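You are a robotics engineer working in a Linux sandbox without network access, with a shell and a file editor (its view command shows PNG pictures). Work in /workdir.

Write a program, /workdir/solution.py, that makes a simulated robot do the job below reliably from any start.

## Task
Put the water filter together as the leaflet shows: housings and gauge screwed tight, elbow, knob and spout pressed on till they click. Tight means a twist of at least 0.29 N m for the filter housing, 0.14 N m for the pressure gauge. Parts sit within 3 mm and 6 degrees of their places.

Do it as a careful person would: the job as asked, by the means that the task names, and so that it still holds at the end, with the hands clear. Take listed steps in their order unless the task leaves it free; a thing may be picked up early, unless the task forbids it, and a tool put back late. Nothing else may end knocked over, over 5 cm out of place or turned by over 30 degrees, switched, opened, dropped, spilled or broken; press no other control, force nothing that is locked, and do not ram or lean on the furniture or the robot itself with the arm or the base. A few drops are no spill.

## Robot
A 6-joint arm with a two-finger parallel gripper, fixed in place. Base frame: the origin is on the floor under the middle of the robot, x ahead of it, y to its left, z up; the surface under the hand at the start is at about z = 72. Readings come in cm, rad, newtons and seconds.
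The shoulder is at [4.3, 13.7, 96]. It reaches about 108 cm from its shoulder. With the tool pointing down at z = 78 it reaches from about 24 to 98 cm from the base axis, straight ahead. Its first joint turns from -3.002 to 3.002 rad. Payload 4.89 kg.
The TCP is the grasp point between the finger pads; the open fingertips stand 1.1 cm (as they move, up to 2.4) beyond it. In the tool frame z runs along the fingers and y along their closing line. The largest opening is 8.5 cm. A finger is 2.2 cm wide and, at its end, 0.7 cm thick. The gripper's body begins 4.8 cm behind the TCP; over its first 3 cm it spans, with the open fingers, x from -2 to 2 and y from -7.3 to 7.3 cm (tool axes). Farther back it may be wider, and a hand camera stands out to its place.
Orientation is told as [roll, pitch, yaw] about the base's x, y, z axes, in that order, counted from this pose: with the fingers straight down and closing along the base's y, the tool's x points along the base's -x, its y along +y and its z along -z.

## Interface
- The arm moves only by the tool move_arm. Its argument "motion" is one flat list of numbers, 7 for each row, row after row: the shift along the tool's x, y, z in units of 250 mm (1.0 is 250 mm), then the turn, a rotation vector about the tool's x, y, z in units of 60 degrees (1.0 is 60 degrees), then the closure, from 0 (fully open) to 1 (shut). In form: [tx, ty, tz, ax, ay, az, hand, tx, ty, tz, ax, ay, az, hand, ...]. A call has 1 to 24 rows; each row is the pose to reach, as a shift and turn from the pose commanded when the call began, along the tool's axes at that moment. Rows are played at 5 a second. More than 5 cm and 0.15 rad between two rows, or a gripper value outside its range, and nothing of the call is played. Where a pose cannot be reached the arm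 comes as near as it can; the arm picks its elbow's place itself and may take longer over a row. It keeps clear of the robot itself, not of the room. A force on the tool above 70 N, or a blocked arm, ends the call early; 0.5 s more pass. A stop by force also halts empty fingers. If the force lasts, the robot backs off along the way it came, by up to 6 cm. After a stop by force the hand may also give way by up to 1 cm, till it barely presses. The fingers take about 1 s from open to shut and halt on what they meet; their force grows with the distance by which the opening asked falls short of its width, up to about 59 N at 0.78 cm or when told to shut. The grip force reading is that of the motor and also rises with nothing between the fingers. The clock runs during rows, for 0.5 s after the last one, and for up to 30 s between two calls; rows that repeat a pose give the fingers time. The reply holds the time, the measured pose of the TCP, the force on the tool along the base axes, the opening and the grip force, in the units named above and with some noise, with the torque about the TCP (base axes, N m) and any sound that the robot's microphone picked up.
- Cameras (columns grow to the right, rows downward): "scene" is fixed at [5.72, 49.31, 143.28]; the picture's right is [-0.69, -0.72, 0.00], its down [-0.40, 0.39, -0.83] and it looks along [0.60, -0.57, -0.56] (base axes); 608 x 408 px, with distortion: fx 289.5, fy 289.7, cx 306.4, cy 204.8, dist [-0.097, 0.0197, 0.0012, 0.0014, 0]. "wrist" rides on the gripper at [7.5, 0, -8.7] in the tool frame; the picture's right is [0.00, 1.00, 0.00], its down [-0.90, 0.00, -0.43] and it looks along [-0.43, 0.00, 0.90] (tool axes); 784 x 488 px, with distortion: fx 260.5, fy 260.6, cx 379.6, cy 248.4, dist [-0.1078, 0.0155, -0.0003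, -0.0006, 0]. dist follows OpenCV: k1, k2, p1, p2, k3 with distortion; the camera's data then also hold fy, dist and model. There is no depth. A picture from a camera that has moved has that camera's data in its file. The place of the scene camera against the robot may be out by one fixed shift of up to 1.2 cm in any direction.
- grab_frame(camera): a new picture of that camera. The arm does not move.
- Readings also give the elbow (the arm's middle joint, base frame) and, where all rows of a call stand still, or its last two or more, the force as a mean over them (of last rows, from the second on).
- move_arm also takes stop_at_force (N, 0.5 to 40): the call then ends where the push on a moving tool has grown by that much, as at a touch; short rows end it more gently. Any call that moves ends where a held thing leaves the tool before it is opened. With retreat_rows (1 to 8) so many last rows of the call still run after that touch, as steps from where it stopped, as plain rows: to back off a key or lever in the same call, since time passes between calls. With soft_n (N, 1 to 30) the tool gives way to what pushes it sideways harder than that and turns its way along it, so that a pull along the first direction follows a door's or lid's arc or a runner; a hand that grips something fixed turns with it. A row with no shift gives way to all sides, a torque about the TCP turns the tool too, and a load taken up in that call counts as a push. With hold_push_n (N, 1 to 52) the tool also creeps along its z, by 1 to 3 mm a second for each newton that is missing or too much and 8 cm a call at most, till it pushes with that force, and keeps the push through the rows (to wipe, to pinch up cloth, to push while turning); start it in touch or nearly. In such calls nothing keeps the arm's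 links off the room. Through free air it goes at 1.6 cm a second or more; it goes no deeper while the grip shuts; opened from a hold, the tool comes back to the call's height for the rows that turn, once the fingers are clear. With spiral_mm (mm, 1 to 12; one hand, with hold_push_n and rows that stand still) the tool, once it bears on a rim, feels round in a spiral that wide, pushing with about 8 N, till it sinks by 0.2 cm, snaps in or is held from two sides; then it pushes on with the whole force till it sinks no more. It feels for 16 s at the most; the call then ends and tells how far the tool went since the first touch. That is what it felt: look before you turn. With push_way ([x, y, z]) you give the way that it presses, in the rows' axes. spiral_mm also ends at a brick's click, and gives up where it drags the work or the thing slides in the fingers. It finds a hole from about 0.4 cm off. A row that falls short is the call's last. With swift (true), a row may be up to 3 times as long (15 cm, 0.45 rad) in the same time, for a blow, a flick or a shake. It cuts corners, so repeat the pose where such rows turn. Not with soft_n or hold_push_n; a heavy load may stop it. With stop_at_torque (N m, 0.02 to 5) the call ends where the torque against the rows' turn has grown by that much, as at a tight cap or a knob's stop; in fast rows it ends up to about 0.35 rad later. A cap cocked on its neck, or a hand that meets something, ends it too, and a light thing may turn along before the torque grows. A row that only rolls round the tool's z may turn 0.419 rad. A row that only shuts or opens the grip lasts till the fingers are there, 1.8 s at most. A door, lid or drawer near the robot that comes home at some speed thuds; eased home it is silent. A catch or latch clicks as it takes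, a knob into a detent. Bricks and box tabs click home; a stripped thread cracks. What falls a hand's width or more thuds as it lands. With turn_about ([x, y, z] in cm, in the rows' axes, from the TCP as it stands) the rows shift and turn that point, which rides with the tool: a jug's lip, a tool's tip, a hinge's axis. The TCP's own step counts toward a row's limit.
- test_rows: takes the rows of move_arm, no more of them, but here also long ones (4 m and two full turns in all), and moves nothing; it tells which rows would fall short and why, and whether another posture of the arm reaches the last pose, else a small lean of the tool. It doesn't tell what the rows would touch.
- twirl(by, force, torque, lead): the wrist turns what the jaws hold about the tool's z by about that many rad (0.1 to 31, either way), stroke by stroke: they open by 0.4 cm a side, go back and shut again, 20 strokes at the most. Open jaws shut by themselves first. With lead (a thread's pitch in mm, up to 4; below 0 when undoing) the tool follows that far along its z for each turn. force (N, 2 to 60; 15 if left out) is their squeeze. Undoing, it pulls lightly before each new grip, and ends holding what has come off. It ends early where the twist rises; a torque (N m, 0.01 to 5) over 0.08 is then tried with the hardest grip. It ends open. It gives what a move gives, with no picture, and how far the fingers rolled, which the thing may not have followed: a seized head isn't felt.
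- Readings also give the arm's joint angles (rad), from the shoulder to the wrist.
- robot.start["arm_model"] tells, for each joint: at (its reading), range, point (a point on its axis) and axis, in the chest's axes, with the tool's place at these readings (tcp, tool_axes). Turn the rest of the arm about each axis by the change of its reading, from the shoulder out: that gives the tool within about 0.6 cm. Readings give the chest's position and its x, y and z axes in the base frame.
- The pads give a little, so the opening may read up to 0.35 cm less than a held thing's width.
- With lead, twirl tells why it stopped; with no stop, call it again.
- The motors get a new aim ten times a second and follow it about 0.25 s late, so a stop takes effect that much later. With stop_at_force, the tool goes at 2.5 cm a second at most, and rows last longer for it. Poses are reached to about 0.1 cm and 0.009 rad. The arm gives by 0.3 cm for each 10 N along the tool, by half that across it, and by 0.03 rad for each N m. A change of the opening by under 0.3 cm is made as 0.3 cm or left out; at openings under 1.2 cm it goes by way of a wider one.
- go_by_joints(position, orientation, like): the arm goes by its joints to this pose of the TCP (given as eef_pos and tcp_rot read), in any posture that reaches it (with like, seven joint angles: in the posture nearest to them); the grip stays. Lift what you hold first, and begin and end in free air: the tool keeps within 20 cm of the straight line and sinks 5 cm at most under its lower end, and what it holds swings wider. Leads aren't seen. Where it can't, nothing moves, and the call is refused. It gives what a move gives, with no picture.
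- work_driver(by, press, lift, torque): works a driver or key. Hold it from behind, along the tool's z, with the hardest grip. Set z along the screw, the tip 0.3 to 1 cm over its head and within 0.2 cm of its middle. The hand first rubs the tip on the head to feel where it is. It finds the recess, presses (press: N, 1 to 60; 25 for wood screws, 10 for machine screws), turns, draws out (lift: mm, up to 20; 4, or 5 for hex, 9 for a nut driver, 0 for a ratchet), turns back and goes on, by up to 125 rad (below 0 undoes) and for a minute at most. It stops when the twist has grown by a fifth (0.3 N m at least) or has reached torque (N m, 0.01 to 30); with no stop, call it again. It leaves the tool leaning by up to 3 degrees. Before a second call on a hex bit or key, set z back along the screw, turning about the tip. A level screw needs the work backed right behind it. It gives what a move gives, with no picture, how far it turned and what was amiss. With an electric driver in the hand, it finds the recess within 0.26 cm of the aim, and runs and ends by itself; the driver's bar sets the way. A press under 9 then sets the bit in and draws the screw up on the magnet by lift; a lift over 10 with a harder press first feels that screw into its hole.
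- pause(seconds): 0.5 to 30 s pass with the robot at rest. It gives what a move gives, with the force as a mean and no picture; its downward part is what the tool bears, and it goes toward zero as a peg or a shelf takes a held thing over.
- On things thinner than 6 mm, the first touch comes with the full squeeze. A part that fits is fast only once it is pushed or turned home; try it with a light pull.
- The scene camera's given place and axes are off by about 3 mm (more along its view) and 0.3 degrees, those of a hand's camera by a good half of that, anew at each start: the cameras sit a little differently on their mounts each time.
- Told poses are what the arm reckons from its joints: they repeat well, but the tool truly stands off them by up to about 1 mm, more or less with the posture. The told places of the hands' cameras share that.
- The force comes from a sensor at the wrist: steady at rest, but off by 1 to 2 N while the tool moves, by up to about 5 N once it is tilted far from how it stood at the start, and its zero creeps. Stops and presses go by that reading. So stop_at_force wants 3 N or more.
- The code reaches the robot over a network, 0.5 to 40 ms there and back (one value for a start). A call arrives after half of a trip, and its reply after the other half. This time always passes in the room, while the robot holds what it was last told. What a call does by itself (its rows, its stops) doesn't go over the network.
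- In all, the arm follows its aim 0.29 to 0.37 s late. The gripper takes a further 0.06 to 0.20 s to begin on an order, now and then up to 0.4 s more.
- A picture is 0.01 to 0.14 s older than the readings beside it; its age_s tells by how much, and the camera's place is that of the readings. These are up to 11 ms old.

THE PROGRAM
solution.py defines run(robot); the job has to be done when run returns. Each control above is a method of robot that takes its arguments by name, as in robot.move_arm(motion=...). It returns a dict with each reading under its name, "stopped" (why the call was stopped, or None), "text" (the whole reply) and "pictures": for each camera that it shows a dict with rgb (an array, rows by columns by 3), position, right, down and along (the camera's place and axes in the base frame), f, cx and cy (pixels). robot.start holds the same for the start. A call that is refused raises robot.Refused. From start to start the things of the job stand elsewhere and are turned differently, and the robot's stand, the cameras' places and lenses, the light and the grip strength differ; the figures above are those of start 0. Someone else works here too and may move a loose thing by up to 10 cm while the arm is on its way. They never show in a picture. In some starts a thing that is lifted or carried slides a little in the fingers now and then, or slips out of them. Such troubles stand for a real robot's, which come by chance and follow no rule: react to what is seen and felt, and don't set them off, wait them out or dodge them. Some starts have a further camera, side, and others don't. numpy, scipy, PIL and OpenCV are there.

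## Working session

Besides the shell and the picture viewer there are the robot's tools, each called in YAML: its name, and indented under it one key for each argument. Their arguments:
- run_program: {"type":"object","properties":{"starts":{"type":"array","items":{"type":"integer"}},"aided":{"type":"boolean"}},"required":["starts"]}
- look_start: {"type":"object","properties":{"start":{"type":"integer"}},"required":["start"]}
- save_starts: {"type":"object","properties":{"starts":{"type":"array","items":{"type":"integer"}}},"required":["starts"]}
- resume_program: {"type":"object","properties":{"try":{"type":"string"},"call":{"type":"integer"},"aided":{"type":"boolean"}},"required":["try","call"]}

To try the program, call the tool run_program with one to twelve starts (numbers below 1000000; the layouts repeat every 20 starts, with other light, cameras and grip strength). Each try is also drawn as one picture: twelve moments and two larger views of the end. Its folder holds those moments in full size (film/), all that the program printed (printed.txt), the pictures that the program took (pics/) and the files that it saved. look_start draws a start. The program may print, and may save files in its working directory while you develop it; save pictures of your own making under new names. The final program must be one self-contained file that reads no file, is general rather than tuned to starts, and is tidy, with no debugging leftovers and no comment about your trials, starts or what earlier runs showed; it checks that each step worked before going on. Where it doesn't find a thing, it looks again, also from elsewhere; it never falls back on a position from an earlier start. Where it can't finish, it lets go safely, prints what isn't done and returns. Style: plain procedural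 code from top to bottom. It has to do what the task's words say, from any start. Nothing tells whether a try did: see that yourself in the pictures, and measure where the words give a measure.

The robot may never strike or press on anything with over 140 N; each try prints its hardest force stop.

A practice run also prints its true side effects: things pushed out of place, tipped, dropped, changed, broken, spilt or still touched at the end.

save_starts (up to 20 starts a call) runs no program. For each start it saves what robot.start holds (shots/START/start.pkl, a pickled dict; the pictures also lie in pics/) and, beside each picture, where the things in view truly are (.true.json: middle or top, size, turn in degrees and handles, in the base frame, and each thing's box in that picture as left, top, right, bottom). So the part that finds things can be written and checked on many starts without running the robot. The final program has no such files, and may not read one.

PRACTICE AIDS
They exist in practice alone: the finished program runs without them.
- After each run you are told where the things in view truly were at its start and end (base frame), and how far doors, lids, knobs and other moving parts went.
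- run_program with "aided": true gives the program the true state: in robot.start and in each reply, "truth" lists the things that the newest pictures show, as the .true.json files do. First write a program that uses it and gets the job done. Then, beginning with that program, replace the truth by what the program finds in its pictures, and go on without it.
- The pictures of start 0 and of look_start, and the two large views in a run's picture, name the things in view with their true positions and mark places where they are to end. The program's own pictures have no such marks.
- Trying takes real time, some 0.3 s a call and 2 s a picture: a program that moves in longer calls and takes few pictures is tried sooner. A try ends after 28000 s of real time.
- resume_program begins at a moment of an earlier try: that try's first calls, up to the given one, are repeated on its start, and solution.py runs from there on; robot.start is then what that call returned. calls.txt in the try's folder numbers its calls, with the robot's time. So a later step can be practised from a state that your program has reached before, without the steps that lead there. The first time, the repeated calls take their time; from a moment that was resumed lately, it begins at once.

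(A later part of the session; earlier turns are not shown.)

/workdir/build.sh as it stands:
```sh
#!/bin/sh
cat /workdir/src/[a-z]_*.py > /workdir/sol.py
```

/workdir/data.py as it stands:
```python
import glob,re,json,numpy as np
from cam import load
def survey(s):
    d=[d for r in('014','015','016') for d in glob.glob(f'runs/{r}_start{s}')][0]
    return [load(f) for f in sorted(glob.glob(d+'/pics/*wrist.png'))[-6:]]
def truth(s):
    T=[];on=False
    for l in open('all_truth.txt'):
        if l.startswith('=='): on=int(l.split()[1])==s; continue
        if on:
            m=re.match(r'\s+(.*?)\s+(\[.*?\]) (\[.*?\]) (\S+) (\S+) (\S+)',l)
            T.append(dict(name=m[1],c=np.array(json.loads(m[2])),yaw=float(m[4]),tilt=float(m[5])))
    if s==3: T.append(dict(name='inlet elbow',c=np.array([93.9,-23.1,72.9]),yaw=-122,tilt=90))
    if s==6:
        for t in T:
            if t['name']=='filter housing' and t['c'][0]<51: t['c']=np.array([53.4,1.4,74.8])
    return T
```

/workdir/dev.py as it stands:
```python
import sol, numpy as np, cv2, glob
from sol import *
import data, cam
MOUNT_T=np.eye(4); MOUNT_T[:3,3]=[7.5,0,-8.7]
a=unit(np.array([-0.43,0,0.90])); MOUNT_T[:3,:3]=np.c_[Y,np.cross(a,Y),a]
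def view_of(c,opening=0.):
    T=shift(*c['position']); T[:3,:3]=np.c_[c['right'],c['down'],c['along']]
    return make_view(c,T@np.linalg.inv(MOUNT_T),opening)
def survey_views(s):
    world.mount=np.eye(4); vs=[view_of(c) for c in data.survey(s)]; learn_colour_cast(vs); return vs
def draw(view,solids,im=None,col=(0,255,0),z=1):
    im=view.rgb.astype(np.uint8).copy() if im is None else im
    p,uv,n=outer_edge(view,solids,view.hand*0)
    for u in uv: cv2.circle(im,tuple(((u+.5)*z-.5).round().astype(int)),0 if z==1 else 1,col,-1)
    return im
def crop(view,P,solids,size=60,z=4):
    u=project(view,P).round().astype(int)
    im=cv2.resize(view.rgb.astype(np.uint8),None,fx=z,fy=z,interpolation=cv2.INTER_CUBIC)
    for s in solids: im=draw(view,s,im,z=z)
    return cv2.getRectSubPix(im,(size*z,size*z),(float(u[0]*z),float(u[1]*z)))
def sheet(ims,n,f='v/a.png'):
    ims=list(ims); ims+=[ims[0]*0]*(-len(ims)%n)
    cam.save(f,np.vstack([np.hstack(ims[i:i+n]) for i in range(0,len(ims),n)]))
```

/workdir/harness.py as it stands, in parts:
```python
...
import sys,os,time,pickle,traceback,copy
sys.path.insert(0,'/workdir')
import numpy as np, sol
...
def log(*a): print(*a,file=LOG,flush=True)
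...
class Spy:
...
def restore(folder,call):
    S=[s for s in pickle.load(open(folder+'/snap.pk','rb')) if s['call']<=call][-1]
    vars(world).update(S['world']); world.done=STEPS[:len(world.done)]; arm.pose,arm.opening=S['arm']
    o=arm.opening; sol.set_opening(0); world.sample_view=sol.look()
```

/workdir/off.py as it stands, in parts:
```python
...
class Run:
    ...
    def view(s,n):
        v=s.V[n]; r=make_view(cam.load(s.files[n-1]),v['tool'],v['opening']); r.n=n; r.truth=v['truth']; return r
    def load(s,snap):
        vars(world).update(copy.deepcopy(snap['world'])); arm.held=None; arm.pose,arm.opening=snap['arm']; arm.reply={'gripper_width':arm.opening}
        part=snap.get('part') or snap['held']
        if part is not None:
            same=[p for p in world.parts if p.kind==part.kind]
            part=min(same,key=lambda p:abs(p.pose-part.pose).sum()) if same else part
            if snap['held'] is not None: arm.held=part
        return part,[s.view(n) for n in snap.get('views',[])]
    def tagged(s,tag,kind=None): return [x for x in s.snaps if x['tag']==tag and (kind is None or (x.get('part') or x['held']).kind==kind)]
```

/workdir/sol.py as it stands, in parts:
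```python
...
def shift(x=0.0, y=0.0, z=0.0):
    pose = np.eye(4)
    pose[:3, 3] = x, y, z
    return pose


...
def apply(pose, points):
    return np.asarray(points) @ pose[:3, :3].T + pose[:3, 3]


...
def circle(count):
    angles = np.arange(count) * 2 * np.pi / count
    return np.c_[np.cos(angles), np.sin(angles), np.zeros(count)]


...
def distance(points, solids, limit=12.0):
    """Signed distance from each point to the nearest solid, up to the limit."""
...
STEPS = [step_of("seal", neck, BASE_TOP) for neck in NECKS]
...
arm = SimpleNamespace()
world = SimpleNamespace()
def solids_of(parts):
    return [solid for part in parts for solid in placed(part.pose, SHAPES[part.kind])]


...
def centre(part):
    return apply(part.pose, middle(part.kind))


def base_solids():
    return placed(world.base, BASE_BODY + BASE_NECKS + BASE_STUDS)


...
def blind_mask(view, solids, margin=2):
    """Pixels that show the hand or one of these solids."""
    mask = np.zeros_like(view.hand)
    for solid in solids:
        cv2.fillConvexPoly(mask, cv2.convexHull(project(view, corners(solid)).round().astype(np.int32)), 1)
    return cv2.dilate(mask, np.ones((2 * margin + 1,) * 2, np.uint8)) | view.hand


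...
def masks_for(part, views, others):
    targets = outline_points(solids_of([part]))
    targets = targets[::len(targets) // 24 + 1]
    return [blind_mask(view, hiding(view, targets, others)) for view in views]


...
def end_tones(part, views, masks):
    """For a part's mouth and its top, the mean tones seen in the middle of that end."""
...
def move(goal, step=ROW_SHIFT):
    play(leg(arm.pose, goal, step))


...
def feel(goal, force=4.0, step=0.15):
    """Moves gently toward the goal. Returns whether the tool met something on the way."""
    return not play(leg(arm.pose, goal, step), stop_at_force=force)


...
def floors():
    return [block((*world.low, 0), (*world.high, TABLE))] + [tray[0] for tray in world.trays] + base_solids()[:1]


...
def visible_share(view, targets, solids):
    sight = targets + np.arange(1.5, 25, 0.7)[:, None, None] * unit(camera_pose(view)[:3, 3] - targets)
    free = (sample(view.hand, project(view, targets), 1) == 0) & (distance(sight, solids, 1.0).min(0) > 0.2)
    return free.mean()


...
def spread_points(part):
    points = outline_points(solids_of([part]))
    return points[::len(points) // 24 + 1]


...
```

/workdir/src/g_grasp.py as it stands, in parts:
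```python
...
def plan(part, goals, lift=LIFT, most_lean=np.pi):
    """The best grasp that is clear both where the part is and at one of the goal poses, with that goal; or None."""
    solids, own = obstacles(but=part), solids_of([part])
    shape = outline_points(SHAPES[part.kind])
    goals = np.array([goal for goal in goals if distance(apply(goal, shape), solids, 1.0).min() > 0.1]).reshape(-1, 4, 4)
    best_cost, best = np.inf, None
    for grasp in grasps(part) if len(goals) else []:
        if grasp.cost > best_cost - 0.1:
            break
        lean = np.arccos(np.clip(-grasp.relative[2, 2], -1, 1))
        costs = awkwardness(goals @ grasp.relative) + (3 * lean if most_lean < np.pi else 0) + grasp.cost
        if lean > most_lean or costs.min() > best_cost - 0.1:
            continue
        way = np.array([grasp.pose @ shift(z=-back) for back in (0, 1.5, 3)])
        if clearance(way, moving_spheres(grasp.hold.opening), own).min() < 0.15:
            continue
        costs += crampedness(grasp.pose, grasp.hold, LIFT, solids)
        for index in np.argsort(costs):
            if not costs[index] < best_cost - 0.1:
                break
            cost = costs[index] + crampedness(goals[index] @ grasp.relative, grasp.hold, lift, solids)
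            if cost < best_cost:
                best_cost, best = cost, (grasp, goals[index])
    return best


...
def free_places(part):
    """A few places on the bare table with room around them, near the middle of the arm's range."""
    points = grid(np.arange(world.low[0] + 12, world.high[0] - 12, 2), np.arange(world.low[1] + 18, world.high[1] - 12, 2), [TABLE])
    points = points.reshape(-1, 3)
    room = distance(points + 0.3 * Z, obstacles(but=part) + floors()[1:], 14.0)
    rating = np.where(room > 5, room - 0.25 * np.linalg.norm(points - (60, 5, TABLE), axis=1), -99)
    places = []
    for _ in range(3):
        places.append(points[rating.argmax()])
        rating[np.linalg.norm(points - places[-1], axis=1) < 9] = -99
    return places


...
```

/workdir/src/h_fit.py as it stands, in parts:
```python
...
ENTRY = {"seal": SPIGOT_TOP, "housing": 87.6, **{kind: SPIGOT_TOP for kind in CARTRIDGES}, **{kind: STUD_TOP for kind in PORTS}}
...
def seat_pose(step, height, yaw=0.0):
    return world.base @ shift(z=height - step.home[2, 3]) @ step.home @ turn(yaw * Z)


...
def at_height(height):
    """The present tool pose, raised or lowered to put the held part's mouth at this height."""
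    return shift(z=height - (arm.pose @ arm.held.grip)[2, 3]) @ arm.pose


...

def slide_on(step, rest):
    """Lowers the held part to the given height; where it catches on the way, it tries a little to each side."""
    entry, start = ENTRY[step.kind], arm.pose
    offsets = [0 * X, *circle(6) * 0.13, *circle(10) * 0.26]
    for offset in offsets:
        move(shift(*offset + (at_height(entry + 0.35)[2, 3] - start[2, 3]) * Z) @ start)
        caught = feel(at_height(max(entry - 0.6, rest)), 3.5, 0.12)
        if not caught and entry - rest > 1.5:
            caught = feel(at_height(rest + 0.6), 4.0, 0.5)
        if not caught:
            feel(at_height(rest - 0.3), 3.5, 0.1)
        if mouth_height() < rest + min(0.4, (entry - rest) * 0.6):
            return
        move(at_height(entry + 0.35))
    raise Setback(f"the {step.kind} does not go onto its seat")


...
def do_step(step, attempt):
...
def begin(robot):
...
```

```bash
cd /workdir && python3 - <<'F'
p='/workdir/src/g_grasp.py'; s=open(p).read()
s=s.replace("distance(apply(goal, shape), solids, 1.0)","distance(apply(goal, shape) + 0.3 * Z, solids, 1.0)")
s=s.replace("floors()[1:], 14.0)","floors()[1:], 11.0)").replace("room - 0.25 *","room - 0.4 *")
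open(p,'w').write(s)
p='/workdir/src/h_fit.py'; s=open(p).read()
old=s[s.index("def slide_on"):s.index("        caught = feel(at_height(max(")]
new='''def aim_mouth(place):
    """Brings the held part's mouth to this place, as closely as the arm's play allows."""
    for _ in range(4):
        miss = place - (arm.measured @ arm.held.grip)[:3, 3]
        if np.linalg.norm(miss * (1, 1, 0.3)) < 0.04:
            return
        move(shift(*miss) @ arm.pose)


def slide_on(step, rest):
    """Lowers the held part to the given height; where it catches on the way, it tries a little to each side."""
    entry = ENTRY[step.kind]
    for offset in [0 * X, *circle(6) * 0.13, *circle(10) * 0.26]:
        aim_mouth(seat_pose(step, entry + 0.35)[:3, 3] + offset)
'''
s=s.replace(old,new)
open(p,'w').write(s)
F
./build.sh; cat > solution.py <<'F'
import sys; sys.path.insert(0,'/workdir')
from harness import *
def run(robot):
    try:
        sol.begin(Spy(robot)); restore('/workdir/runs/020_start2',140)
        for step in STEPS[len(world.done):7]: sol.do_step(step,0)
    except Exception as e:
        log(traceback.format_exc()[-300:]); print(repr(e))
    print(N['calls'],N['pics'],time.process_time())
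F
```

```text
(no output)
```

resume_program:
  try: "020_start2"
  call: 140
  aided: true

```text
start 2: the program ran to its end; ended at 260 s after 0 calls; force stops 0; side effects: none; picture: runs/021_start2/film.png
truly, at the start (base frame, cm): filter base middle [71.8, 9.4, 75.4], turned -90.0 degrees; housing seal middle [59.0, 43.9, 73.6], turned -88.0 degrees; sediment cartridge middle [58.2, -37.4, 77.2], turned 45.0 degrees; housing seal middle [59.3, 36.8, 73.6], turned -88.0 degrees; carbon cartridge middle [74.6, -27.3, 77.8], turned -170.0 degrees; housing seal middle [59.5, 29.7, 73.6], turned -88.0 degrees; softener cartridge middle [92.5, -13.9, 77.2], turned -165.0 degrees; filter housing middle [74.7, 37.7, 75.4], turned -119.0 degrees; filter housing middle [67.3, 37.1, 79.0], turned -88.0 degrees; filter housing middle [54.3, 14.9, 74.8], turned 152.0 degrees; inlet elbow middle [82.7, -31.4, 72.9], turned 92.0 degrees; pressure gauge middle [55.7, -0.6, 73.7], turned -73.0 degrees; valve knob middle [70.7, -14.1, 73.7], turned -156.0 degrees; swan spout middle [62.7, -15.0, 73.4], turned -38.0 degrees; draining tray middle [63.7, -20.6, 72.9], turned -90.0 degrees; leaflet middle [89.2, 12.4, 85.3], turned -90.0 degrees
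truly, at the end (base frame, cm): filter base middle [71.8, 9.4, 75.4], turned -90.0 degrees; housing seal middle [74.5, 0.6, 75.7], turned -101.0 degrees; sediment cartridge middle [58.2, -37.4, 77.2], turned 45.0 degrees; housing seal middle [74.6, 9.3, 75.7], turned -72.0 degrees; carbon cartridge middle [74.6, -27.3, 77.8], turned -170.0 degrees; housing seal middle [74.6, 18.2, 75.7], turned -149.0 degrees; softener cartridge middle [92.5, -13.9, 77.2], turned -165.0 degrees; filter housing middle [73.4, 38.1, 75.4], turned 165.0 degrees; filter housing middle [67.3, 37.1, 79.0], turned -88.0 degrees; filter housing middle [54.3, 14.9, 74.8], turned 152.0 degrees; inlet elbow middle [82.7, -31.4, 72.9], turned 92.0 degrees; pressure gauge middle [55.7, -0.6, 73.7], turned -73.0 degrees; valve knob middle [70.7, -14.1, 73.7], turned -156.0 degrees; swan spout middle [62.7, -15.0, 73.4], turned -38.0 degrees; leaflet middle [89.2, 12.4, 85.3], turned -90.0 degrees; draining tray middle [63.7, -20.6, 72.9], turned -90.0 degrees
KeyError('wrist')
0 0 0.487219663
```

```bash
cd /workdir && ./L
```

```text
/workdir/runs/021_start2
kdir/runs/020_start2',140)
    ~~~~~~~~~^^^^^^^^^^^^
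  File "/workdir/sol.py", line 1438, in begin
    arm.camera_seat = np.linalg.inv(arm.pose) @ told_pose(robot.start["pictures"]["wrist"])
                                                          ~~~~~~~~~~~~~~~~~~~~~~~^^^^^^^^^
KeyError: 'wrist'
```

```bash
cd /workdir && sed -i 's/told_pose(robot.start\["pictures"\]\["wrist"\])/told_pose(robot.grab_frame(camera="wrist")["pictures"]["wrist"])/' src/h_fit.py && python3 - <<'F'
p='/workdir/harness.py'; s=open(p).read()
s=s.replace("    o=arm.opening; sol","    N['calls']+=call; sol")
open(p,'w').write(s)
F
./build.sh
```

```text
(no output)
```

resume_program:
  try: "020_start2"
  call: 140
  aided: true

```text
start 2: the program ran to its end; ended at 1004 s after 652 calls; force stops 0; side effects: none; picture: runs/022_start2/film.png
truly, at the start (base frame, cm): filter base middle [71.8, 9.4, 75.4], turned -90.0 degrees; housing seal middle [59.0, 43.9, 73.6], turned -88.0 degrees; sediment cartridge middle [58.2, -37.4, 77.2], turned 45.0 degrees; housing seal middle [59.3, 36.8, 73.6], turned -88.0 degrees; carbon cartridge middle [74.6, -27.3, 77.8], turned -170.0 degrees; housing seal middle [59.5, 29.7, 73.6], turned -88.0 degrees; softener cartridge middle [92.5, -13.9, 77.2], turned -165.0 degrees; filter housing middle [74.7, 37.7, 75.4], turned -119.0 degrees; filter housing middle [67.3, 37.1, 79.0], turned -88.0 degrees; filter housing middle [54.3, 14.9, 74.8], turned 152.0 degrees; inlet elbow middle [82.7, -31.4, 72.9], turned 92.0 degrees; pressure gauge middle [55.7, -0.6, 73.7], turned -73.0 degrees; valve knob middle [70.7, -14.1, 73.7], turned -156.0 degrees; swan spout middle [62.7, -15.0, 73.4], turned -38.0 degrees; draining tray middle [63.7, -20.6, 72.9], turned -90.0 degrees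; leaflet middle [89.2, 12.4, 85.3], turned -90.0 degrees
truly, at the end (base frame, cm): filter base middle [69.0, 5.9, 75.4], turned -81.0 degrees; housing seal middle [73.1, -2.3, 75.7], turned -92.0 degrees; sediment cartridge middle [70.3, 15.1, 82.3], turned 99.0 degrees; housing seal middle [71.7, 6.4, 75.7], turned -62.0 degrees; carbon cartridge middle [71.8, 6.4, 82.3], turned -129.0 degrees; housing seal middle [70.4, 15.1, 75.7], turned -132.0 degrees; softener cartridge middle [73.1, -2.2, 82.3], turned 144.0 degrees; filter housing middle [73.4, 38.1, 75.4], turned 165.0 degrees; filter housing middle [70.3, 15.1, 82.4], turned -99.0 degrees; filter housing middle [54.3, 14.9, 74.8], turned 152.0 degrees; inlet elbow middle [82.7, -31.4, 72.9], turned 92.0 degrees; pressure gauge middle [55.7, -0.6, 73.7], turned -73.0 degrees; valve knob middle [70.7, -14.1, 73.7], turned -156.0 degrees; swan spout middle [62.7, -15.0, 73.4], turned -38.0 degrees; leaflet middle [89.2, 12.4, 85.3], turned -90.0 degrees; draining tray middle [63.8, 37.0, 72.7], turned -88.0 degrees
792 22 10.452190915
```

```bash
cd /workdir && ./L | cut -c1-170
```

```text
/workdir/runs/022_start2
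STEP 3 sediment call 143 cpu 0
INSPECT 1s sediment c[58.21 -37.35 77.08] tilt 0.1 head -0.1 ERR[0.01 0.05 -0.12] ttilt 0.0 tyaw 45.0 merit 1.92 sup 0.75 agr 0.70 [3, 4, 5]
PLAN 0.3s hold [0.00 0.00 8.40] cost 0.04 tilt 12 spin -45 -> [74.59 18.26 77.05] tilt 12 spin -0
HOVER True sediment c[58.22 -37.36 77.08] tilt 0.2 head 0.0 ERR[0.02 0.04 -0.12] ttilt 0.0 tyaw 45.0 sup 0.75 6
GRIP 7 sup 0.6060146922866333 d [-0.16 0.00 0.00] rot [-0.00 -0.06 0.00] 
   nominal sediment c[74.54 18.23 85.17] tilt 0.2 head 44.9 ERR[-0.06 0.03 -0.23] ttilt 0.0 tyaw 90.0 
   fitted  sediment c[74.70 18.23 85.19] tilt 0.2 head 44.9 ERR[0.10 0.03 -0.21] ttilt 0.0 tyaw 90.0
STEP 4 carbon call 177 cpu 2
INSPECT 1s carbon c[74.64 -27.26 77.67] tilt 0.1 head -0.4 ERR[0.04 0.04 -0.13] ttilt 0.0 tyaw -170.0 merit 1.86 sup 0.72 agr 0.70 [8, 9, 10]
PLAN 0.1s hold [0.00 0.00 8.40] cost 0.00 tilt 0 spin -30 -> [74.56 9.46 77.05] tilt 0 spin 0
HOVER True carbon c[74.65 -27.26 77.65] tilt 0.1 head -0.1 ERR[0.05 0.04 -0.15] ttilt 0.0 tyaw -170.0 sup 0.75 11
GRIP 12 sup 0.6770181779837366 d [-0.16 0.00 0.05] rot [0.00 0.30 -0.00] 
   nominal carbon c[74.54 9.43 85.24] tilt 0.2 head 29.9 ERR[0.04 0.03 -0.26] ttilt 0.0 tyaw -139.0 
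   fitted  carbon c[74.70 9.43 85.19] tilt 0.4 head 29.9 ERR[0.20 0.03 -0.31] ttilt 0.0 tyaw -139.0
STEP 5 softener call 208 cpu 3
INSPECT 1s softener c[92.52 -13.72 77.10] tilt 0.2 head 0.2 ERR[0.02 0.18 -0.10] ttilt 0.0 tyaw -165.0 merit 2.05 sup 0.65 agr 0.88 [13, 14, 15]
PLAN 0.7s hold [0.00 0.00 8.40] cost 0.10 tilt 12 spin 45 -> [74.53 0.66 77.05] tilt 12 spin -16
HOVER True softener c[92.56 -13.73 77.05] tilt 0.2 head 0.9 ERR[0.06 0.17 -0.15] ttilt 0.0 tyaw -165.0 sup 0.65 16
GRIP 17 sup 0.6402284553832436 d [-0.10 0.00 0.01] rot [-0.00 -0.11 0.00] 
   nominal softener c[74.55 0.65 85.18] tilt 0.1 head -60.2 ERR[0.05 0.05 -0.22] ttilt 0.0 tyaw 134.0 
   fitted  softener c[74.65 0.63 85.19] tilt 0.2 head -60.2 ERR[0.15 0.03 -0.21] ttilt 0.0 tyaw 134.0
STEP 6 housing call 242 cpu 5
INSPECT 1s housing c[67.22 37.16 78.88] tilt 0.1 head -0.4 ERR[-0.08 0.06 -0.12] ttilt 0.0 tyaw -88.0 merit 1.62 sup 0.62 agr 0.60 [18, 19, 20]
PLAN 3.1s hold [0.00 0.00 9.30] cost 0.01 tilt 0 spin 15 -> [74.59 18.26 76.90] tilt 0 spin 0
HOVER True housing c[67.22 37.17 78.86] tilt 0.1 head -0.5 ERR[-0.08 0.07 -0.14] ttilt 0.0 tyaw -88.0 sup 0.59 21
GRIP 22 sup 0.38680222506475537 d [0.10 -0.00 -0.07] rot [0.01 -0.53 0.00] 
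   nominal housing c[74.62 18.23 95.24] tilt 0.1 head -15.2 ERR[0.02 0.03 -0.26] ttilt 1.0 tyaw -103.0 
   fitted  housing c[74.52 18.23 95.31] tilt 0.4 head -15.2 ERR[-0.08 0.03 -0.19] ttilt 1.0 tyaw -103.0
```

```bash
cd /workdir && awk '/^STEP 6/,0' runs/022_start2/log.txt | grep '^    #[0-9]' | cut -c5-125 > v/x; wc -l v/x; sed -n '18,50p' v/x; echo; tail -n 12 v/x;  awk '/^STEP 3/,/^STEP 4/' runs/022_start2/log.txt | grep '^    #[0-9]' | cut -c5-125 | tail -n 12
```

```text
545 v/x
#264 3  [74.49 18.31 98.93] r [0.11 -0.11 -0.11] F [-0.10 -0.30 0.00] M [0.02 -0.02 0.04] w 5.47 15.3  
#265 2  [74.66 18.23 99.02] r [0.11 -0.11 -0.11] F [-0.50 0.50 -0.70] M [-0.09 -0.06 0.02] w 5.47 15.5  
#267 2  [74.80 18.21 98.95] r [0.29 0.40 -0.11] F [0.00 -0.80 -1.60] M [0.12 0.02 0.00] w 5.47 15.3  
#268 1  [74.71 18.29 98.09] r [0.29 0.40 -0.11] F [0.30 -0.40 -0.70] M [0.04 0.06 0.00] w 5.43 15.5  
#269 1  [74.79 18.25 98.03] r [0.29 0.40 -0.11] F [0.30 -0.80 -0.30] M [0.12 0.05 0.02] w 5.43 15.5  
#270 1  [74.68 18.20 98.08] r [0.29 0.40 -0.11] F [0.40 0.40 -0.50] M [-0.07 0.07 0.04] w 5.43 15.4  
#271 1  [74.79 18.25 98.07] r [0.29 0.40 -0.11] F [-0.30 -0.40 -0.10] M [0.04 -0.02 0.03] w 5.43 15.4  
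#272 9 {'stop_at_force': 3.5} [74.77 18.30 97.16] r [0.29 0.29 -0.11] F [-0.20 -1.00 -0.40] M [0.12 -0.04 0.02] w 5.43 14
#273 20 {'stop_at_force': 4.0} [74.80 18.33 87.66] r [0.29 0.29 -0.11] F [0.00 -0.30 -0.10] M [0.05 0.01 0.01] w 5.43 15.
#274 9 {'stop_at_force': 3.5} [74.75 18.22 86.92] r [0.29 0.40 -0.11] F [-0.10 -0.40 0.90] M [0.02 0.02 0.02] w 5.43 17.1
#275 1 {'stop_at_torque': 0.12} [74.76 18.22 86.92] r [0.29 0.40 -6.02] F [-1.50 -2.90 1.40] M [0.02 0.02 0.08] w 5.43 16
#276 1  [74.80 18.30 86.93] r [0.29 0.40 -6.02] F [-0.30 0.00 0.80] M [0.00 -0.02 0.04] w 6.27 0.1  
#277 14  [74.64 18.38 89.39] r [0.00 -0.17 79.93] F [0.10 -0.20 -0.10] M [0.02 0.02 0.02] w 6.27 0.0  
#278 2  [74.56 18.19 89.47] r [0.00 -0.17 79.93] F [0.00 -0.60 0.40] M [0.10 0.01 0.02] w 6.27 0.2  
#279 1  [74.63 18.20 89.48] r [-0.11 0.34 79.93] F [2.90 -1.20 1.00] M [0.06 -0.06 0.03] w 5.51 17.1  
#280 20 {'stop_at_torque': 0.12} [74.62 18.26 89.39] r [0.00 0.11 -53.69] F [2.60 2.60 2.90] M [-0.04 0.13 0.07] w 5.51 1
#281 4 {'stop_at_torque': 0.12} [74.64 18.27 89.36] r [0.00 0.23 -80.21] F [2.40 2.20 3.30] M [0.01 0.11 0.07] w 5.51 17.
#282 1  [74.64 18.27 89.36] r [-0.11 0.23 -80.21] F [0.10 -0.10 0.60] M [0.01 0.02 0.02] w 6.35 0.0  
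#283 20  [74.65 18.19 89.32] r [-0.23 0.00 53.00] F [-0.20 0.00 0.40] M [0.00 -0.02 0.02] w 6.35 0.1  
#284 5  [74.66 18.19 89.33] r [-0.23 0.00 79.58] F [-0.50 -0.40 0.40] M [0.03 -0.05 0.02] w 6.35 0.1  
#285 2  [74.56 18.25 89.24] r [-0.17 0.00 79.98] F [0.60 -0.70 0.40] M [0.07 0.09 0.02] w 6.35 0.1  
#286 1  [74.66 18.23 89.25] r [0.11 -0.11 79.98] F [3.00 -1.10 0.20] M [0.01 -0.03 0.02] w 5.51 17.3  
#287 20 {'stop_at_torque': 0.12} [74.63 18.23 89.15] r [0.11 -0.23 -53.23] F [3.50 -0.60 0.30] M [-0.03 0.05 0.08] w 5.51
#288 4 {'stop_at_torque': 0.12} [74.63 18.23 89.13] r [0.11 -0.11 -80.10] F [3.00 -0.40 0.30] M [-0.08 -0.01 0.07] w 5.51
#289 1  [74.48 18.29 89.10] r [0.11 -0.11 -80.10] F [0.50 -0.30 0.70] M [0.03 0.05 0.04] w 6.35 0.0  
#290 20  [74.50 18.31 89.13] r [-0.11 0.11 53.17] F [0.10 0.20 0.80] M [-0.04 0.03 0.02] w 6.35 0.0  
#291 5  [74.50 18.31 89.14] r [-0.11 0.06 79.87] F [0.50 0.10 0.20] M [-0.04 0.08 0.02] w 6.35 0.0  
#292 2  [74.57 18.17 89.14] r [-0.11 0.11 79.81] F [0.70 0.40 0.10] M [-0.08 0.11 0.00] w 6.35 0.0  
#293 1  [74.65 18.16 89.17] r [0.17 -0.11 79.81] F [3.20 -1.20 2.40] M [0.03 0.05 0.02] w 5.59 17.4  
#294 20 {'stop_at_torque': 0.12} [74.60 18.26 89.03] r [0.00 0.23 -53.29] F [2.20 1.70 1.00] M [0.13 0.01 0.06] w 5.59 17
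#295 4 {'stop_at_torque': 0.12} [74.62 18.27 89.01] r [0.00 0.17 -79.98] F [2.40 2.70 1.20] M [0.00 -0.04 0.07] w 5.59 18
#296 1  [74.57 18.19 88.99] r [0.00 0.17 -79.98] F [0.90 -0.10 0.00] M [0.00 0.14 0.02] w 6.35 0.1  
#297 20  [74.58 18.21 89.01] r [0.11 0.23 53.29] F [-0.10 0.20 0.10] M [-0.04 0.00 0.03] w 6.35 0.0  

#781 5  [74.55 18.87 88.59] r [0.00 -0.52 79.01] F [0.90 15.90 2.50] M [0.21 -0.10 -0.60] w 6.35 1.0  
#782 2  [74.60 18.33 88.56] r [0.29 -0.23 79.81] F [0.30 17.90 2.80] M [-0.05 0.05 -0.63] w 6.38 2.2  
#783 1  [74.54 18.22 88.61] r [0.34 0.00 80.21] F [-1.80 13.00 5.30] M [0.16 0.13 -0.46] w 5.32 3.1  
#784 1  [74.54 18.17 88.58] r [0.23 0.17 80.33] F [-2.20 12.50 4.60] M [0.16 0.04 -0.41] w 4.75 2.7  
#785 1 {'stop_at_torque': 0.12} [74.56 18.09 88.56] r [0.17 0.11 78.90] F [-0.60 10.70 2.80] M [0.09 0.02 -0.31] w 4.75 1
#786 1 {'stop_at_torque': 0.12} [74.59 18.02 88.57] r [0.23 0.00 77.52] F [-0.70 10.10 3.00] M [0.01 -0.08 -0.31] w 4.75 
#787 1 {'stop_at_torque': 0.12} [74.62 17.94 88.55] r [0.34 0.00 75.97] F [-1.30 7.50 2.50] M [-0.01 -0.04 -0.19] w 4.75 
#788 1 {'stop_at_torque': 0.12} [74.64 17.87 88.56] r [0.11 0.17 74.48] F [-0.70 5.40 2.00] M [-0.02 -0.06 -0.15] w 4.75 
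#789 1 {'stop_at_torque': 0.12} [74.65 17.79 88.53] r [0.17 0.11 73.11] F [-0.90 3.70 2.60] M [0.00 -0.09 -0.09] w 4.75 0
#790 1 {'stop_at_torque': 0.12} [74.62 17.73 88.45] r [0.00 0.40 71.68] F [1.10 2.40 0.40] M [0.00 -0.05 -0.05] w 4.71 0.
#791 1  [74.63 17.74 88.39] r [-0.11 0.17 71.73] F [2.20 2.90 -0.60] M [0.08 -0.24 -0.09] w 6.31 0.1  
#792 2  [74.62 17.66 93.50] r [0.00 0.40 71.68] F [-0.30 -0.20 -0.40] M [-0.01 -0.01 0.02] w 6.31 0.0  
#165 16  [68.52 16.73 98.93] r [-0.23 -11.80 -0.11] F [-0.30 0.00 -0.90] M [-0.03 -0.07 0.02] w 3.88 20.0  
#166 5  [74.35 18.23 89.64] r [-0.23 -11.80 -0.17] F [-0.70 -0.80 -0.50] M [0.10 -0.10 0.02] w 3.88 19.6  
#168 2  [74.14 18.21 89.62] r [-0.23 -11.80 -0.17] F [-0.50 0.00 -1.00] M [-0.03 -0.10 0.02] w 3.88 19.4  
#169 1  [74.19 18.32 88.83] r [-0.23 -11.80 -0.17] F [-0.30 -0.20 -1.10] M [0.02 -0.06 0.05] w 3.88 19.8  
#170 1  [74.26 18.17 88.76] r [-0.23 -11.80 -0.17] F [-0.60 0.20 -1.20] M [-0.03 -0.09 0.02] w 3.88 19.8  
#171 1  [74.20 18.31 88.87] r [-0.23 -11.80 -0.17] F [-0.40 -0.60 -1.00] M [0.07 -0.06 0.05] w 3.88 19.6  
#172 1  [74.17 18.21 88.85] r [-0.23 -11.80 -0.17] F [0.00 -0.80 -1.10] M [0.10 -0.03 0.05] w 3.88 19.5  
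#173 9 {'stop_at_force': 3.5} [74.21 18.21 87.77] r [-0.23 -11.80 -0.17] F [0.40 -0.10 -0.30] M [-0.01 -0.13 0.03] w 3.88
#174 2 {'stop_at_force': 4.0} [74.19 18.22 87.23] r [-0.23 -11.80 -0.17] F [-0.50 -0.80 0.00] M [0.10 -0.13 0.05] w 3.88 
#175 9 {'stop_at_force': 3.5} [74.22 18.21 86.64] r [-0.17 -11.69 -0.17] F [0.00 -0.80 3.00] M [0.08 0.06 0.05] w 3.88 19
#176 1  [74.21 18.20 86.64] r [-0.23 -11.80 -0.23] F [0.10 -0.80 -0.80] M [0.11 -0.02 0.05] w 5.21 0.1  
#177 2  [73.11 18.23 91.19] r [-0.23 -11.80 -0.23] F [-0.20 -0.20 -1.00] M [0.01 -0.06 0.00] w 5.21 0.1  
```

```bash
cd /workdir && awk '{print}' v/x | sed -n '68,110p' | sed "s/{'stop_at_torque': 0.12}/T/" | cut -c1-112; awk '/^STEP 6/,0' runs/022_start2/log.txt | grep -c stopped
```

```text
#315 20  [74.63 18.19 88.61] r [0.11 0.34 53.23] F [0.50 -0.30 0.80] M [0.03 0.06 0.02] w 6.35 0.1  
#316 5  [74.62 18.19 88.62] r [0.11 -0.11 79.93] F [-0.10 0.10 0.00] M [-0.03 0.00 0.01] w 6.35 0.1  
#317 1  [74.64 18.19 88.63] r [0.00 -0.11 79.93] F [1.40 -0.40 0.10] M [0.09 0.34 0.05] w 5.55 17.2  
#318 20 T [74.65 18.21 88.54] r [0.11 0.11 -38.62] F [0.40 -0.40 0.30] M [0.06 0.00 -0.35] w 5.55 
#319 7 T [74.64 18.22 88.54] r [0.11 0.11 -39.25] F [0.20 -0.70 1.00] M [0.08 0.03 -0.37] w 5.55 1
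#320 6 T [74.66 18.20 88.54] r [0.00 0.11 -40.62] F [1.20 -0.90 0.30] M [0.09 0.16 -0.34] w 5.55 1
#321 6 T [74.66 18.20 88.55] r [0.00 0.11 -41.48] F [0.80 -0.10 0.30] M [-0.01 0.06 -0.40] w 5.55 
#322 6 T [74.65 18.21 88.55] r [0.00 0.11 -42.69] F [0.50 -0.10 0.50] M [0.02 0.03 -0.32] w 5.59 2
#323 6 T [74.65 18.22 88.55] r [0.00 0.06 -43.72] F [0.50 0.60 0.40] M [-0.07 0.03 -0.34] w 5.59 2
#324 6 T [74.65 18.22 88.56] r [0.00 0.11 -44.29] F [0.90 0.80 0.60] M [-0.12 0.10 -0.38] w 5.59 2
#325 6 T [74.65 18.22 88.56] r [0.00 0.11 -45.21] F [0.20 -0.50 0.90] M [0.04 0.04 -0.40] w 5.59 2
#326 6 T [74.66 18.20 88.57] r [0.00 0.11 -46.01] F [1.50 -0.10 0.30] M [-0.05 0.17 -0.40] w 5.59 
#327 5 T [74.66 18.21 88.57] r [0.00 0.11 -47.21] F [0.40 -0.10 0.60] M [0.02 0.06 -0.47] w 5.59 2
#328 5 T [74.66 18.21 88.57] r [0.00 0.11 -48.59] F [0.80 -0.30 0.80] M [0.03 0.08 -0.47] w 5.59 2
#329 5 T [74.65 18.21 88.59] r [0.00 0.11 -49.39] F [0.50 1.30 0.10] M [-0.21 -0.04 -0.03] w 5.55 
#330 5 T [74.64 18.24 88.59] r [0.00 0.11 -53.00] F [-1.30 1.10 1.60] M [0.04 0.09 -0.11] w 5.51 1
#331 4 T [74.65 18.23 88.59] r [0.00 0.11 -55.18] F [-0.70 -0.60 1.10] M [0.18 -0.17 -0.25] w 5.55
#332 4 T [74.64 18.23 88.59] r [0.00 0.11 -56.21] F [0.20 0.20 0.20] M [-0.04 -0.09 -0.33] w 5.55 
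#333 4 T [74.65 18.23 88.59] r [0.00 0.11 -56.89] F [-0.30 0.10 1.30] M [0.13 -0.07 -0.34] w 5.55 
#334 4 T [74.64 18.23 88.59] r [0.00 0.11 -57.41] F [1.60 0.70 0.00] M [-0.18 0.40 -0.33] w 5.55 1
#335 4 T [74.65 18.23 88.59] r [0.00 0.11 -58.27] F [-0.20 0.10 0.40] M [-0.02 0.11 -0.38] w 5.55 
#336 4 T [74.64 18.24 88.59] r [0.00 0.11 -59.30] F [0.60 0.40 1.00] M [-0.07 0.17 -0.07] w 5.55 1
#337 4 T [74.64 18.24 88.59] r [0.00 0.11 -61.31] F [1.20 0.00 0.80] M [-0.05 0.20 -0.06] w 5.55 1
#338 3 T [74.65 18.23 88.58] r [0.11 0.11 -64.57] F [0.20 0.00 -0.30] M [-0.03 0.02 -0.52] w 5.55 
#339 3 T [74.64 18.25 88.58] r [0.00 0.17 -65.60] F [0.70 0.20 1.30] M [-0.05 0.11 -0.49] w 5.55 1
#340 3 T [74.62 18.28 88.57] r [0.06 0.23 -66.41] F [0.60 -0.20 0.20] M [0.02 0.08 -0.44] w 5.55 1
#341 3 T [74.61 18.30 88.56] r [0.11 0.29 -67.21] F [0.20 -0.10 0.50] M [0.15 0.09 -0.35] w 5.51 1
#342 2 T [74.63 18.27 88.57] r [0.11 0.29 -68.18] F [1.20 -0.50 0.20] M [0.01 0.13 -0.48] w 5.51 2
#343 2 T [74.62 18.28 88.57] r [0.11 0.29 -68.87] F [1.30 -0.80 0.40] M [0.05 0.16 -0.31] w 5.51 2
#344 2 T [74.62 18.27 88.58] r [0.00 0.29 -69.61] F [0.10 0.20 0.10] M [0.03 0.11 -0.26] w 5.55 21
#345 2 T [74.64 18.24 88.58] r [0.00 0.29 -70.19] F [0.60 -0.40 0.90] M [0.00 0.05 -0.26] w 5.55 2
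#346 2 T [74.64 18.24 88.58] r [-0.11 0.29 -70.70] F [0.00 -0.30 0.80] M [0.00 0.03 -0.30] w 5.55 
#347 2 T [74.63 18.26 88.58] r [-0.11 0.40 -71.39] F [-0.10 1.70 0.40] M [-0.09 0.06 -0.29] w 5.55
#348 2 T [74.64 18.24 88.58] r [-0.11 0.40 -71.91] F [-0.20 1.20 0.50] M [-0.03 0.01 -0.32] w 5.55
#349 2 T [74.64 18.24 88.58] r [-0.17 0.40 -72.82] F [-0.30 0.30 0.50] M [-0.01 0.02 -0.33] w 5.55
#350 2 T [74.64 18.24 88.58] r [-0.23 0.52 -73.68] F [0.10 -0.10 1.50] M [0.05 0.05 -0.38] w 5.55 
#351 1 T [74.66 18.21 88.60] r [-0.17 0.52 -74.08] F [0.10 0.10 0.50] M [0.09 0.05 -0.38] w 5.59 2
#352 1 T [74.66 18.21 88.60] r [-0.17 0.63 -75.11] F [0.10 0.30 0.70] M [-0.04 0.06 -0.39] w 5.59 
#353 1 T [74.66 18.22 88.60] r [-0.23 0.57 -75.80] F [-0.70 0.80 0.20] M [0.01 -0.02 -0.37] w 5.59
#354 1 T [74.65 18.23 88.60] r [-0.17 0.57 -76.60] F [0.00 1.10 0.00] M [-0.01 0.07 -0.40] w 5.59 
#355 1 T [74.66 18.24 88.60] r [-0.23 0.63 -77.58] F [1.20 1.70 0.70] M [-0.06 0.03 -0.44] w 5.59 
#356 1 T [74.66 18.23 88.60] r [-0.11 0.63 -77.86] F [2.00 0.40 0.90] M [-0.05 0.18 -0.13] w 5.59 
#357 1 T [74.66 18.23 88.60] r [-0.11 0.57 -78.44] F [1.50 0.30 0.40] M [0.01 -0.16 -0.17] w 5.59 
450
```

```bash
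cd /workdir && python3 - <<'F'
from off import *
R=Run('020'); R.files=sorted(f for f in glob.glob(R.d+'/pics/*wrist.png') if not f.split('/')[-1].startswith('000'))
R.load(R.tagged('survey')[0]); ims=[]
for p in world.parts:
    if p.kind=='housing' and abs(p.pose[2,2])<.5:
        vs=[R.view(n) for n in range(1,31)]
        vs=[v for v in vs if visible_share(v,spread_points(p),[])>.9]
        vs.sort(key=lambda v:np.linalg.norm(v.told[:3,3]-centre(p)))
        for v in vs[:10]: 
            im=crop(v,centre(p),[],155,2); ims.append(im)
sheet(ims,5)
F
```

```text
(no output)
```

View /workdir/v/a.png

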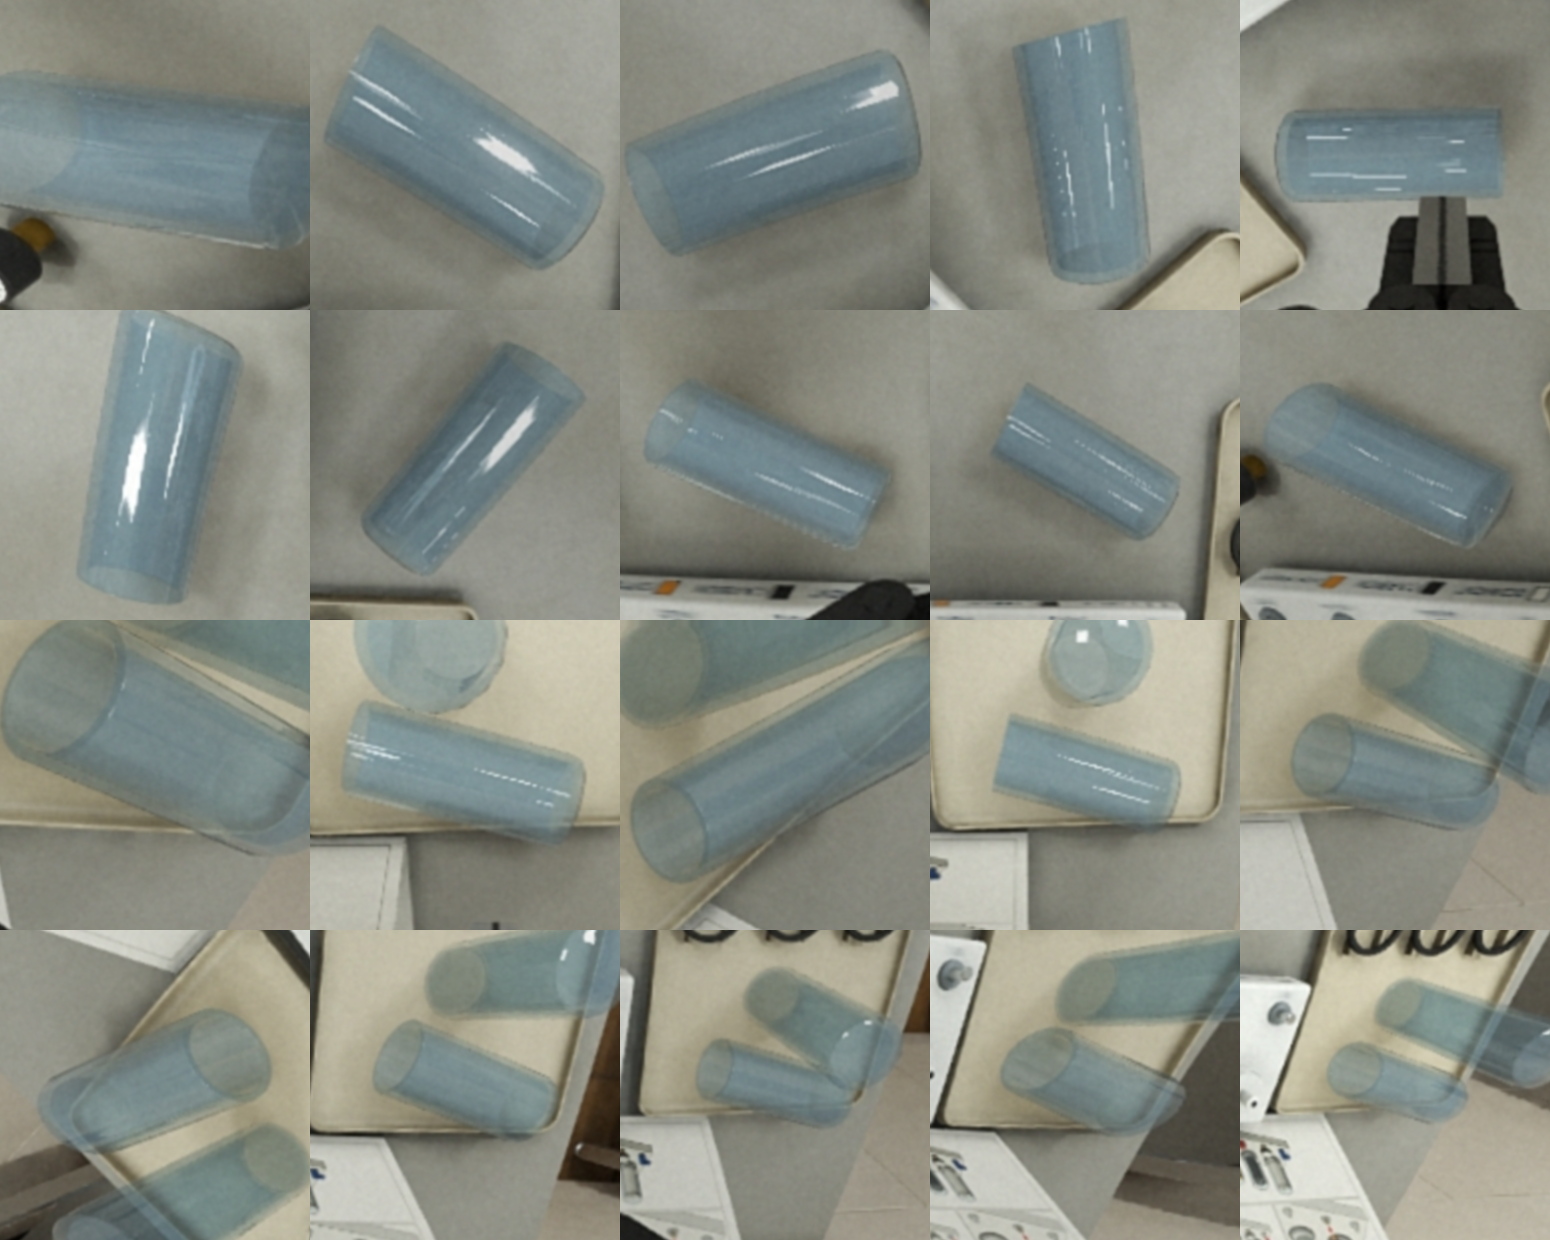

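```bash
cd /workdir && cat > t11.py <<'F'
from dev import *
import pickle,sys
for s in range(20):
    vs=survey_views(s); vars(world).update(pickle.load(open(f'v/w{s}.pk','rb'))); parts=pickle.load(open(f'v/p{s}.pk','rb'))
    out=[]
    for p in parts:
        if p.kind=='housing':
            fixed=world.leaflet+base_solids()+solids_of([q for q in parts if q is not p])
            a,b=end_tones(p,vs,[blind_mask(v,fixed) if 0 else m for v,m in zip(vs,masks_for(p,vs,fixed))])
            out.append(('U' if p.pose[2,2]>.9 else 'L')+(' none' if a is None or b is None else ' %.3f %.3f (%.3f)'%(a[1],b[1],a[1]-b[1])))
    print(s,' | '.join(sorted(out)))
F
python3 t11.py
```

```text
0 L -0.063 -0.109 (0.047) | L -0.096 -0.143 (0.047) | U -0.062 -0.120 (0.058)
1 L -0.143 -0.059 (-0.084) | L none | U -0.054 -0.103 (0.049)
2 L -0.062 -0.116 (0.055) | L -0.103 -0.132 (0.029) | U -0.056 -0.125 (0.069)
3 L none | U -0.050 -0.117 (0.066) | U -0.053 -0.128 (0.075)
4 L -0.094 -0.142 (0.048) | U -0.029 -0.118 (0.089) | U -0.054 -0.131 (0.077)
5 L -0.061 -0.111 (0.049) | L -0.134 -0.092 (-0.042) | U -0.052 -0.109 (0.057)
6 L -0.132 -0.105 (-0.026) | U -0.035 -0.136 (0.100) | U -0.054 -0.139 (0.085)
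7 L -0.053 -0.125 (0.072) | L -0.125 -0.054 (-0.071) | U -0.040 -0.099 (0.059)
8 L -0.088 -0.125 (0.038) | U -0.050 -0.117 (0.067) | U -0.051 -0.108 (0.057)
9 L -0.141 -0.103 (-0.038) | U -0.058 -0.122 (0.063) | U -0.059 -0.110 (0.051)
10 U -0.052 -0.129 (0.077) | U -0.054 -0.119 (0.065) | U -0.055 -0.097 (0.043)
11 L none | L none | U -0.063 -0.120 (0.057)
12 U -0.039 -0.110 (0.071) | U -0.040 -0.080 (0.040) | U -0.041 -0.116 (0.076)
13 L -0.078 -0.132 (0.054) | L -0.131 -0.097 (-0.035) | U -0.056 -0.131 (0.074)
14 L -0.083 -0.128 (0.045) | U -0.043 -0.097 (0.054) | U -0.077 -0.123 (0.046)
15 L none | U -0.049 -0.110 (0.061) | U -0.053 -0.122 (0.069)
16 L -0.099 -0.122 (0.023) | L -0.106 -0.074 (-0.032) | U -0.050 -0.113 (0.063)
17 L -0.108 -0.099 (-0.009) | U -0.052 -0.105 (0.054) | U -0.056 -0.106 (0.051)
18 L -0.074 -0.117 (0.042) | U -0.034 -0.101 (0.067) | U -0.044 -0.087 (0.043)
19 L none | U -0.044 -0.116 (0.071) | U -0.050 -0.114 (0.064)
```

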